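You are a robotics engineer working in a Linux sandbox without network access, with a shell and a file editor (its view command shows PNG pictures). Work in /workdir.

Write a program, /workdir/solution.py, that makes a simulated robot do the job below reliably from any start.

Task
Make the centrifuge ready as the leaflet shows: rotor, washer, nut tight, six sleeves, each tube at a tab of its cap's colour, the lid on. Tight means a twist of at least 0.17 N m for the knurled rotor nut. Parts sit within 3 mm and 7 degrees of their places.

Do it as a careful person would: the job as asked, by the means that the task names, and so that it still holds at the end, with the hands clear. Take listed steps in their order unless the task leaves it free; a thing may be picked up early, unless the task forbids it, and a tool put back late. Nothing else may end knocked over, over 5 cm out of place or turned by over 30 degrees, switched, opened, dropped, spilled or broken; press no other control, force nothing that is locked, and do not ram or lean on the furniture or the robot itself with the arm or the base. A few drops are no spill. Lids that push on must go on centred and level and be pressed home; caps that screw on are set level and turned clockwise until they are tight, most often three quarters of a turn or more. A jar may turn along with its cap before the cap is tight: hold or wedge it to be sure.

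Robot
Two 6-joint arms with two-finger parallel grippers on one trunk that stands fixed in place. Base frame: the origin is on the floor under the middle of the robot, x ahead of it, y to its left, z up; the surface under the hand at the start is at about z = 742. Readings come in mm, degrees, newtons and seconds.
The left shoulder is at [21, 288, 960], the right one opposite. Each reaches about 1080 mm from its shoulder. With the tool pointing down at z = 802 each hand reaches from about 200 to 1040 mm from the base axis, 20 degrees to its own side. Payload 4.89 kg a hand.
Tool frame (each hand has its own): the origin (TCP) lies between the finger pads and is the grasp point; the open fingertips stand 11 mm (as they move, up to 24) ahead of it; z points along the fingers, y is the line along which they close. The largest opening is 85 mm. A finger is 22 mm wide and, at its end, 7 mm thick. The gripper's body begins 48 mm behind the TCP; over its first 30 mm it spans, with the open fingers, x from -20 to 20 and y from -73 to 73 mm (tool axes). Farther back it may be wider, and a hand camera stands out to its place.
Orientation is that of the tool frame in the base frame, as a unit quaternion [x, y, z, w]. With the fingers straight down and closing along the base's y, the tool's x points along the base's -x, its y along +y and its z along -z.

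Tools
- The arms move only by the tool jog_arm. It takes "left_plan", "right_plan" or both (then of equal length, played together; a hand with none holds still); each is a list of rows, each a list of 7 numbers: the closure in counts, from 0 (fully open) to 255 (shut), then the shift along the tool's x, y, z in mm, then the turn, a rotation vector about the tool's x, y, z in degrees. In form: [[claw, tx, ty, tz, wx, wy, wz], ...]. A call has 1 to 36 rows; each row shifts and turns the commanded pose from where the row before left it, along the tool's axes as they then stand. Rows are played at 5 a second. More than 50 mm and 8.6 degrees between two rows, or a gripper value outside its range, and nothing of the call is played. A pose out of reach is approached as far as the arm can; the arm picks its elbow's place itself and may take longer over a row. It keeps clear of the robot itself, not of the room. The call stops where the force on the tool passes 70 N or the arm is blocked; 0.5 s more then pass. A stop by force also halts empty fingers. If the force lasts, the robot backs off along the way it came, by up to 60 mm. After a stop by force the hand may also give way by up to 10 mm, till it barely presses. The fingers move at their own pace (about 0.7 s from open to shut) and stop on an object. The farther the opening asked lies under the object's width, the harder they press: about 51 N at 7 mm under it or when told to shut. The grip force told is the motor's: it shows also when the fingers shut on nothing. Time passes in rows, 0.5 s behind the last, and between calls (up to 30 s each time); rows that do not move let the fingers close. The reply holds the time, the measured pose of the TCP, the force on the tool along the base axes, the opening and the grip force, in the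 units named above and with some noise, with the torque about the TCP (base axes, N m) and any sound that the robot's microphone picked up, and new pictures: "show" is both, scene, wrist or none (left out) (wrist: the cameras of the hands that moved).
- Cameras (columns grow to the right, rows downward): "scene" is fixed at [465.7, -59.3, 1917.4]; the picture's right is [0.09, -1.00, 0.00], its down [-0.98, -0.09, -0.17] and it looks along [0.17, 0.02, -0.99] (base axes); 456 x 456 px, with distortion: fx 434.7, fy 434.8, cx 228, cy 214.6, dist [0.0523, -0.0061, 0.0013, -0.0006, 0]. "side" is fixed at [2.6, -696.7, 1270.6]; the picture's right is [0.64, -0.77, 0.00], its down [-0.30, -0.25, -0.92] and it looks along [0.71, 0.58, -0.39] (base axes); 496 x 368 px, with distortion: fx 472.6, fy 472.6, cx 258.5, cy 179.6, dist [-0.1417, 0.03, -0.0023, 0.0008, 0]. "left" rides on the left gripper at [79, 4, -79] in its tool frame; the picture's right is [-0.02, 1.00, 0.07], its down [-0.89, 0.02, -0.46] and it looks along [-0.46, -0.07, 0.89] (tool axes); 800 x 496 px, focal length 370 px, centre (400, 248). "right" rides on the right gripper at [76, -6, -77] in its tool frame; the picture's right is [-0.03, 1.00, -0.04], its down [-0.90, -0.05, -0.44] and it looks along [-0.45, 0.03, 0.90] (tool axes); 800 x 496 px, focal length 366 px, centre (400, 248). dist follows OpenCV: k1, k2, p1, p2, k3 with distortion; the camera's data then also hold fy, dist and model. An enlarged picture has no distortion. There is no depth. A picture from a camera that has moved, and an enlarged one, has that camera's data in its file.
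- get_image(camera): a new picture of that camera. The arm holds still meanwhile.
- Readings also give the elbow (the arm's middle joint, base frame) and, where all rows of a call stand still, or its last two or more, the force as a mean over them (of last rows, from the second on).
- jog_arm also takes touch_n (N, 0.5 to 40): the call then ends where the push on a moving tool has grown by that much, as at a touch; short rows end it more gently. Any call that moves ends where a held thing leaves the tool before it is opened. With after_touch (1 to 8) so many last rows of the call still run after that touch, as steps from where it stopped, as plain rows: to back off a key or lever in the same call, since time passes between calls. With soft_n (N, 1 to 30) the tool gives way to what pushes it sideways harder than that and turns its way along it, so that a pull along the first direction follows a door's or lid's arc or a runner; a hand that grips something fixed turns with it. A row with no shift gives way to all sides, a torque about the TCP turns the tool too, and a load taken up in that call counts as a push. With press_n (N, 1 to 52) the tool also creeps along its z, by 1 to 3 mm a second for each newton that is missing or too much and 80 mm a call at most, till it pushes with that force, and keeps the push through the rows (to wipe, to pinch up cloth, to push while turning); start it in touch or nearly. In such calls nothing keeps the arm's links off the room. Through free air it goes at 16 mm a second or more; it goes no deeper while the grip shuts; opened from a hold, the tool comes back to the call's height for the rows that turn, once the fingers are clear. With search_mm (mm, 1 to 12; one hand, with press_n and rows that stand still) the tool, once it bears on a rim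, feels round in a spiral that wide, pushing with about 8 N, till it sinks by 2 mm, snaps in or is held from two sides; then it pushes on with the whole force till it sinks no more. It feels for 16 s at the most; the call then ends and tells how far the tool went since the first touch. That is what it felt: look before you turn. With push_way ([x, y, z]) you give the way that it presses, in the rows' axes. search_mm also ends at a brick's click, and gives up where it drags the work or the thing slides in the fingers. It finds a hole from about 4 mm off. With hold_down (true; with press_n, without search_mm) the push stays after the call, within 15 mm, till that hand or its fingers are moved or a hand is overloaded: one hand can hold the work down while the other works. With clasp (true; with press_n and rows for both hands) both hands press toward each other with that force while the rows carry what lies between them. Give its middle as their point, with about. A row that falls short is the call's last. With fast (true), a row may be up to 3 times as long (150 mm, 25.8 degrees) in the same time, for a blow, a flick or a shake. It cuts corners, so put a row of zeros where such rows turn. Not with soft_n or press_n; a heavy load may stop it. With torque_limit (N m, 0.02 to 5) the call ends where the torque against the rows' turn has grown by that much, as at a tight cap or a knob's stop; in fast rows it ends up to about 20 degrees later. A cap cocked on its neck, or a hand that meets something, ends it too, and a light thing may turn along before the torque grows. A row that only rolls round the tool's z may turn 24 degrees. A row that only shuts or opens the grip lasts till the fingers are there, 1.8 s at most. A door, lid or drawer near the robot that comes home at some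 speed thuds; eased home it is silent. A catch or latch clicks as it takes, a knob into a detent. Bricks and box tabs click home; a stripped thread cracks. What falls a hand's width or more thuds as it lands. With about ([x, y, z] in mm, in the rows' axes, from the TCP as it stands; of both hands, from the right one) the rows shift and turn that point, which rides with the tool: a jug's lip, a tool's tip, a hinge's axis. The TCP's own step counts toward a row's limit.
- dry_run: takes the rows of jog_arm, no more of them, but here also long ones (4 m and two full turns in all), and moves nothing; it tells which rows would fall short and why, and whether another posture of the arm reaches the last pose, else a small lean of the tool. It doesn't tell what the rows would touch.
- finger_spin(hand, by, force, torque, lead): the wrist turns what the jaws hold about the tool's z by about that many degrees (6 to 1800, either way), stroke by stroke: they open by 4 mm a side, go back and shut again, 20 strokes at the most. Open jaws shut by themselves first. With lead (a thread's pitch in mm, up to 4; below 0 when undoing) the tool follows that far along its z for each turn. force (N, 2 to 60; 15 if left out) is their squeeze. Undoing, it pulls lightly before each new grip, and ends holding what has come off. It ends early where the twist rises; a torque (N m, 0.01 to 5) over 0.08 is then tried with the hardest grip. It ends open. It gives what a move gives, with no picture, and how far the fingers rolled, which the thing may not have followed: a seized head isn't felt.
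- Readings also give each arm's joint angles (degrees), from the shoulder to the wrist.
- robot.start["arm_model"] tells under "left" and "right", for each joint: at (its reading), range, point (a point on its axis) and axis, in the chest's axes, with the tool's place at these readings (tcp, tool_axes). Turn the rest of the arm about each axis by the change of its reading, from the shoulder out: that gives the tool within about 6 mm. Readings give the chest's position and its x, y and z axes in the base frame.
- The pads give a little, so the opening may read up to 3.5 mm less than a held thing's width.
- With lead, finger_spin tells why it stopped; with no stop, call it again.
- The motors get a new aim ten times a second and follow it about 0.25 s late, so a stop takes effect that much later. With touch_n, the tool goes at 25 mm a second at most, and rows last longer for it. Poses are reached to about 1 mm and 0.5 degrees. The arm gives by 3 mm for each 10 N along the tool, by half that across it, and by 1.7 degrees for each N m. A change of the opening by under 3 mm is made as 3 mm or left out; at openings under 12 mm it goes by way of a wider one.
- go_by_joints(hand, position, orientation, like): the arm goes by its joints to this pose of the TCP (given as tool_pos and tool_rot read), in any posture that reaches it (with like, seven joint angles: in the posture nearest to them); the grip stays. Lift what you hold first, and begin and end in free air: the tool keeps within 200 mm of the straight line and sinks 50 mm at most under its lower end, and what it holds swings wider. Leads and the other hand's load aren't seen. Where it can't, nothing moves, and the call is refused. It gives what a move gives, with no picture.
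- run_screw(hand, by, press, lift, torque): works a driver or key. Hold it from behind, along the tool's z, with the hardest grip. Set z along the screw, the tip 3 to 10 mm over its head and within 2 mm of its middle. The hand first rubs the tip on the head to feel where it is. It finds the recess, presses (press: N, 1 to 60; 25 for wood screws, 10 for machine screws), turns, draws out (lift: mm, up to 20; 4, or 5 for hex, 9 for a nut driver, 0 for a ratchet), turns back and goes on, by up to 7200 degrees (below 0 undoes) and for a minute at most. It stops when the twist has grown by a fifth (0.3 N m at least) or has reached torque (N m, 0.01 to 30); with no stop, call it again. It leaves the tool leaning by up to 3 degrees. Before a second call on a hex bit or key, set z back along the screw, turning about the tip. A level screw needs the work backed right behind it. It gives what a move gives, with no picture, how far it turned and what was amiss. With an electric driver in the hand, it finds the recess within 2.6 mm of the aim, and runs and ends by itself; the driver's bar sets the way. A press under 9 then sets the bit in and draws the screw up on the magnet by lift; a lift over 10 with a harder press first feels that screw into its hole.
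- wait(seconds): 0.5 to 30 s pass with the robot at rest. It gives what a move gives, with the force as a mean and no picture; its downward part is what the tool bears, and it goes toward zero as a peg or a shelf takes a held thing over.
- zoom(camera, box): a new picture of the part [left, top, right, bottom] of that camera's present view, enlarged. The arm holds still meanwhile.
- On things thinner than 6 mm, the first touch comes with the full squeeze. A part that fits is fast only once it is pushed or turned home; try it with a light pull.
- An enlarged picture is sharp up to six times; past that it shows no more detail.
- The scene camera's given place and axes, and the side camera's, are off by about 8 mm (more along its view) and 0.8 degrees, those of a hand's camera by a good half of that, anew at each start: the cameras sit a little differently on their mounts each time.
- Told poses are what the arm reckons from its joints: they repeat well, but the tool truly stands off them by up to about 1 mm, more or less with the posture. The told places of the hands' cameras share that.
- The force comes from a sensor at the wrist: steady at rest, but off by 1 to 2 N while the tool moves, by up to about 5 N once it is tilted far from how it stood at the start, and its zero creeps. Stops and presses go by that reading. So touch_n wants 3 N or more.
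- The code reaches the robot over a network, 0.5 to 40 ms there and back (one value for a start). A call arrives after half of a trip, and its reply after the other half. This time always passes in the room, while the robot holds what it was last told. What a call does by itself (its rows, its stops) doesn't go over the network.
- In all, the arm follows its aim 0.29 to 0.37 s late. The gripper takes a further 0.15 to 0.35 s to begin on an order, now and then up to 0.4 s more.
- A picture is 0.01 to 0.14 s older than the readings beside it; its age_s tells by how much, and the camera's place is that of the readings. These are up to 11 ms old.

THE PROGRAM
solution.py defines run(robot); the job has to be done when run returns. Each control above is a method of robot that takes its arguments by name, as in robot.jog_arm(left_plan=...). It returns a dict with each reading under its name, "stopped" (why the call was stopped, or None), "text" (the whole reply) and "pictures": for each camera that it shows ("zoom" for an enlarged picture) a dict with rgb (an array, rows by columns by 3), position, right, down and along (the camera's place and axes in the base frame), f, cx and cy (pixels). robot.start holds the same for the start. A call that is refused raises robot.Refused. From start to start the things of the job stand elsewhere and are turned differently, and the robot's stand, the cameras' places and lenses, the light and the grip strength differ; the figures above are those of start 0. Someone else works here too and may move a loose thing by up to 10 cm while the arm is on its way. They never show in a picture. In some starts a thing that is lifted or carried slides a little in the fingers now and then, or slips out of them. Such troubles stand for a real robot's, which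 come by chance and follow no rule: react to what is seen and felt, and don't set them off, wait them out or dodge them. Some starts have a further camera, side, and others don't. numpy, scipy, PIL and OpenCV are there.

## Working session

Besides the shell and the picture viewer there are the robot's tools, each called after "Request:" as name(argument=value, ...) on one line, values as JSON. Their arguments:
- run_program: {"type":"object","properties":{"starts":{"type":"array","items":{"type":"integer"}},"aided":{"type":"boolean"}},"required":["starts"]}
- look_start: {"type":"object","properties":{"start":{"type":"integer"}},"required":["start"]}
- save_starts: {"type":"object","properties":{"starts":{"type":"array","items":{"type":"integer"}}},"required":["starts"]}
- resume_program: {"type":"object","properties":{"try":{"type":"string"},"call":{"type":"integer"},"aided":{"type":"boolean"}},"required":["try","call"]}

Start 0 reads:
time_s: 0.0
left_tool_pos: [543.7, 135.7, 1080.4]
left_tool_rot: [0.0, 1.0, 0.0, 0.0]
left_wrist_force: [0.0, 0.0, 0.0]
left_wrist_torque: [0.0, 0.0, 0.0]
left_finger_gap: 85.3
left_grip_force: 0.0
left_joint angles: [16.6, 7.7, 0.0, 90.8, 98.6, 90.0, 16.6]
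left_elbow: [113.0, 396.9, 1381.1]
right_tool_pos: [515.9, -431.8, 1064.9]
right_tool_rot: [0.0, 1.0, -0.001, 0.0]
right_wrist_force: [0.0, 0.0, 0.0]
right_wrist_torque: [0.0, 0.0, 0.0]
right_finger_gap: 85.3
right_grip_force: 0.0
right_joint angles: [-18.5, -6.6, 0.0, 107.6, 101.1, 90.1, -18.6]
right_elbow: [16.1, -397.8, 1382.0]
chest position: [-0.0, 0.2, 960.0]
chest axes: [[1.0, 0.0, 0.0], [0.0, 1.0, 0.0], [0.0, 0.0, 1.0]]
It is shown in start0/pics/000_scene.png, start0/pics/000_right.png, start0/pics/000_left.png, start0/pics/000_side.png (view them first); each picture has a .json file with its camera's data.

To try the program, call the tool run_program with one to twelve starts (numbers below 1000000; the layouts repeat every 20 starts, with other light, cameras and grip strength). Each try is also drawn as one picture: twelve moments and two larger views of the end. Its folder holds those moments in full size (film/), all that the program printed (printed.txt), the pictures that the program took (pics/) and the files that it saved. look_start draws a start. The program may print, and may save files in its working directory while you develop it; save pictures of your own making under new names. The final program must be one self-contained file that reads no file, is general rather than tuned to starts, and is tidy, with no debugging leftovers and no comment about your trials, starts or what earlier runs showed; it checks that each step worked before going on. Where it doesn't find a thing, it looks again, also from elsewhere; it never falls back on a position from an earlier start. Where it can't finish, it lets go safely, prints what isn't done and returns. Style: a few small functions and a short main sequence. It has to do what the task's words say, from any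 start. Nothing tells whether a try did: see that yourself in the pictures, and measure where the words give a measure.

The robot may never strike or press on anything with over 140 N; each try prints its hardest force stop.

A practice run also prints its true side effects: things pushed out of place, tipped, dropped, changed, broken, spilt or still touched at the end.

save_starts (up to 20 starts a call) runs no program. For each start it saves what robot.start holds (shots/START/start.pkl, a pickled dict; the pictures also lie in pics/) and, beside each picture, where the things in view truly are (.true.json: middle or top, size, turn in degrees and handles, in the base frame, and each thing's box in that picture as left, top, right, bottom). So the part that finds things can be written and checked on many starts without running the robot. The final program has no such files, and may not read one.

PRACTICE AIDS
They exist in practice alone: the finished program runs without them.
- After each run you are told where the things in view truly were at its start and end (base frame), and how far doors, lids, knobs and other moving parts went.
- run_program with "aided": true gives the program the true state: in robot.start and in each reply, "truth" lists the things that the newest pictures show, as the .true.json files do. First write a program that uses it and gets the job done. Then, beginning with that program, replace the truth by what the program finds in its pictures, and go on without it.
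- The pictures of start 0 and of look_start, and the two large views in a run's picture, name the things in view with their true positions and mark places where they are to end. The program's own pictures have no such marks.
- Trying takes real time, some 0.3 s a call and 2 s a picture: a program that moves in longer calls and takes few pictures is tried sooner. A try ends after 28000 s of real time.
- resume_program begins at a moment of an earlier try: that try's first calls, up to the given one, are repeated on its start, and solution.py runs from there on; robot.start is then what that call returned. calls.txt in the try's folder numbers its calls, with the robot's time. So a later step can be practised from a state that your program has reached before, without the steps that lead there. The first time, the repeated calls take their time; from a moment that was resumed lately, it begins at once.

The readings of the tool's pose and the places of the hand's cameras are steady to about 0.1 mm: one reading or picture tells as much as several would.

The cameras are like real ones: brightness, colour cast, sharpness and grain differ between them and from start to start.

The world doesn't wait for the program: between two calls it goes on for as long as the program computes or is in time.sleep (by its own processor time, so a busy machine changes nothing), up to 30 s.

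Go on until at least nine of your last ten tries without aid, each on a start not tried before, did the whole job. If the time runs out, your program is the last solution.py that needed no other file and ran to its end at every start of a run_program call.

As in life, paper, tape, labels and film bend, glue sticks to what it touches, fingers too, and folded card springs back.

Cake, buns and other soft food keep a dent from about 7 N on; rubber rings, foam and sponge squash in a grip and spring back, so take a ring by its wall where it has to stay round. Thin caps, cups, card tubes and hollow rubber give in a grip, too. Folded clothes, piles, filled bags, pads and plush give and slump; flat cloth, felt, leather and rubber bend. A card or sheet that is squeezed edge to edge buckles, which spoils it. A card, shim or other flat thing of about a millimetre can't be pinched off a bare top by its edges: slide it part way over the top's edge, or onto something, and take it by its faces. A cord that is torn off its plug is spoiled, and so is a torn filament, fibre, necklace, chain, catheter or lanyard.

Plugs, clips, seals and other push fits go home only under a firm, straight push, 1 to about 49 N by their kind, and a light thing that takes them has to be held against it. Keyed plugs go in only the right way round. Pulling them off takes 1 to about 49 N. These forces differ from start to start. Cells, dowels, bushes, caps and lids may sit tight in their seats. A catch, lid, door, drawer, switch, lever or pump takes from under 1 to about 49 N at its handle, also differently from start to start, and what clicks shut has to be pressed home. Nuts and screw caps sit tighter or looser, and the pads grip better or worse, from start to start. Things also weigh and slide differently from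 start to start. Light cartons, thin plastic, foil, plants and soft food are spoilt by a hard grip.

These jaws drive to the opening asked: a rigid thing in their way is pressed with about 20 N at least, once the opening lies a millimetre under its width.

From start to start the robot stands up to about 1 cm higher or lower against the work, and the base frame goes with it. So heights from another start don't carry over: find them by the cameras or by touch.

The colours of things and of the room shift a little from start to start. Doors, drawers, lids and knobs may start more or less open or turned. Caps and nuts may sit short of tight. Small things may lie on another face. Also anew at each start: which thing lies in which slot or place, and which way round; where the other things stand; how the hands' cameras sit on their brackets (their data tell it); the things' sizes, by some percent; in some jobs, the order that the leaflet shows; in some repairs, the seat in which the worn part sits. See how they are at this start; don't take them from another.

```bash
cd /workdir; ls -laR . | head -50; for f in start0/pics/*.json; do echo $f; cat $f; echo; done; nproc; free -g; python3 -c "import cv2, scipy, numpy; print(cv2.__version__, scipy.__version__, numpy.__version__)"; python3 --version
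```

```text
.:
total 16
drwxr-xr-x  4 agent agent 4096 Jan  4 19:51 .
drwxr-xr-x 22 root  root  4096 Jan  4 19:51 ..
drwxr-xr-x  2 agent agent 4096 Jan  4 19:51 pics
drwxr-xr-x  3 agent agent 4096 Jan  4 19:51 start0

./pics:
total 8
drwxr-xr-x 2 agent agent 4096 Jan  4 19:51 .
drwxr-xr-x 4 agent agent 4096 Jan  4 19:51 ..

./start0:
total 12
drwxr-xr-x 3 agent agent 4096 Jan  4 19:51 .
drwxr-xr-x 4 agent agent 4096 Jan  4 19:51 ..
drwxr-xr-x 2 agent agent 4096 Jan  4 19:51 pics

./start0/pics:
total 1684
drwxr-xr-x 2 agent agent   4096 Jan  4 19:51 .
drwxr-xr-x 3 agent agent   4096 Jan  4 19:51 ..
-rw-r--r-- 1 agent agent    196 Jan  1  1970 000_left.json
-rw-r--r-- 1 agent agent 482222 Jan  1  1970 000_left.png
-rw-r--r-- 1 agent agent    197 Jan  1  1970 000_right.json
-rw-r--r-- 1 agent agent 563265 Jan  1  1970 000_right.png
-rw-r--r-- 1 agent agent    274 Jan  1  1970 000_scene.json
-rw-r--r-- 1 agent agent 357076 Jan  1  1970 000_scene.png
-rw-r--r-- 1 agent agent    271 Jan  1  1970 000_side.json
-rw-r--r-- 1 agent agent 288845 Jan  1  1970 000_side.png
start0/pics/000_left.json
{"position": [463.9, 139.8, 1159.1], "right": [0.0163, 0.9976, -0.0669], "down": [0.8887, 0.0163, 0.4583], "along": [0.4583, -0.067, -0.8862], "f": 369.5, "cx": 400.0, "cy": 248.0, "age_s": 0.034}
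start0/pics/000_right.json
{"position": [438.8, -438.7, 1142.2], "right": [0.0301, 0.9987, 0.0415], "down": [0.8951, -0.0455, 0.4436], "along": [0.4449, 0.0238, -0.8953], "f": 365.6, "cx": 400.0, "cy": 248.0, "age_s": 0.027}
start0/pics/000_scene.json
{"position": [465.7, -59.3, 1917.4], "right": [0.0896, -0.996, 0.0], "down": [-0.9813, -0.0883, -0.1712], "along": [0.1705, 0.0153, -0.9852], "f": 434.7, "cx": 228.0, "cy": 214.6, "fy": 434.8, "dist": [0.0523, -0.0061, 0.0013, -0.0006, 0], "model": "radial", "age_s": 0.034}
start0/pics/000_side.json
{"position": [2.6, -696.7, 1270.6], "right": [0.635, -0.7725, 0.0], "down": [-0.3023, -0.2485, -0.9203], "along": [0.7109, 0.5844, -0.3913], "f": 472.6, "cx": 258.5, "cy": 179.6, "fy": 472.6, "dist": [-0.1417, 0.03, -0.0023, 0.0008, 0], "model": "radial", "age_s": 0.035}
2
               total        used        free      shared  buff/cache   available
Mem:               3           0           3           0           0           3
Swap:              0           0           0
4.12.0 1.16.1 2.3.5
Python 3.13.15
```

View /workdir/start0/pics/000_scene.png

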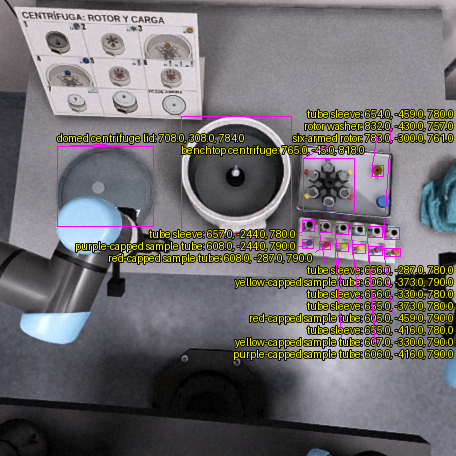

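View /workdir/start0/pics/000_right.png

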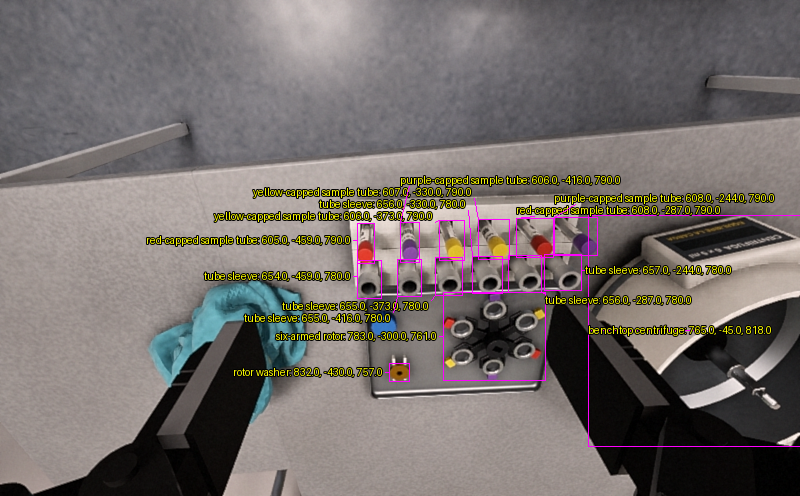

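View /workdir/start0/pics/000_left.png

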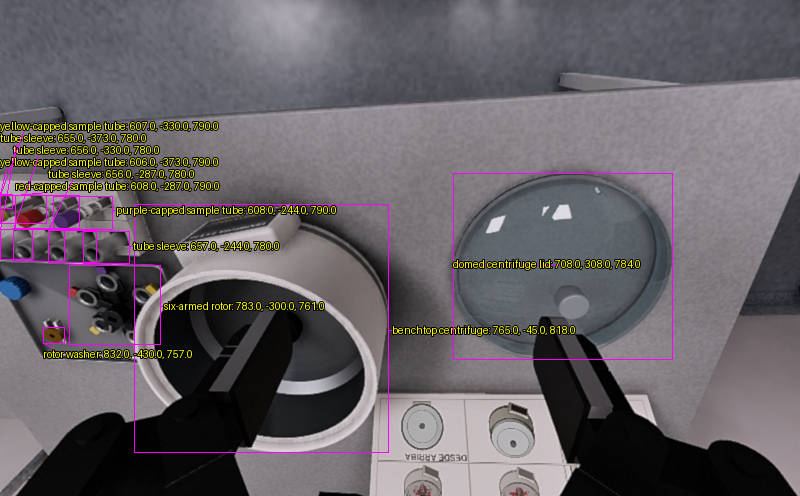

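View /workdir/start0/pics/000_side.png

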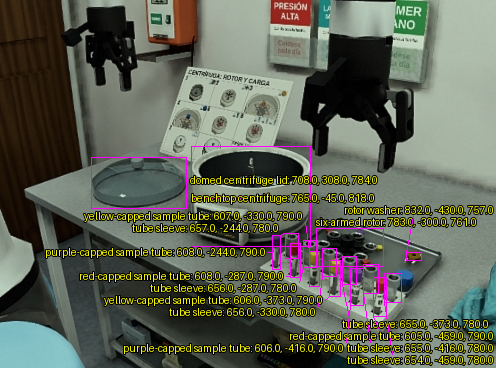

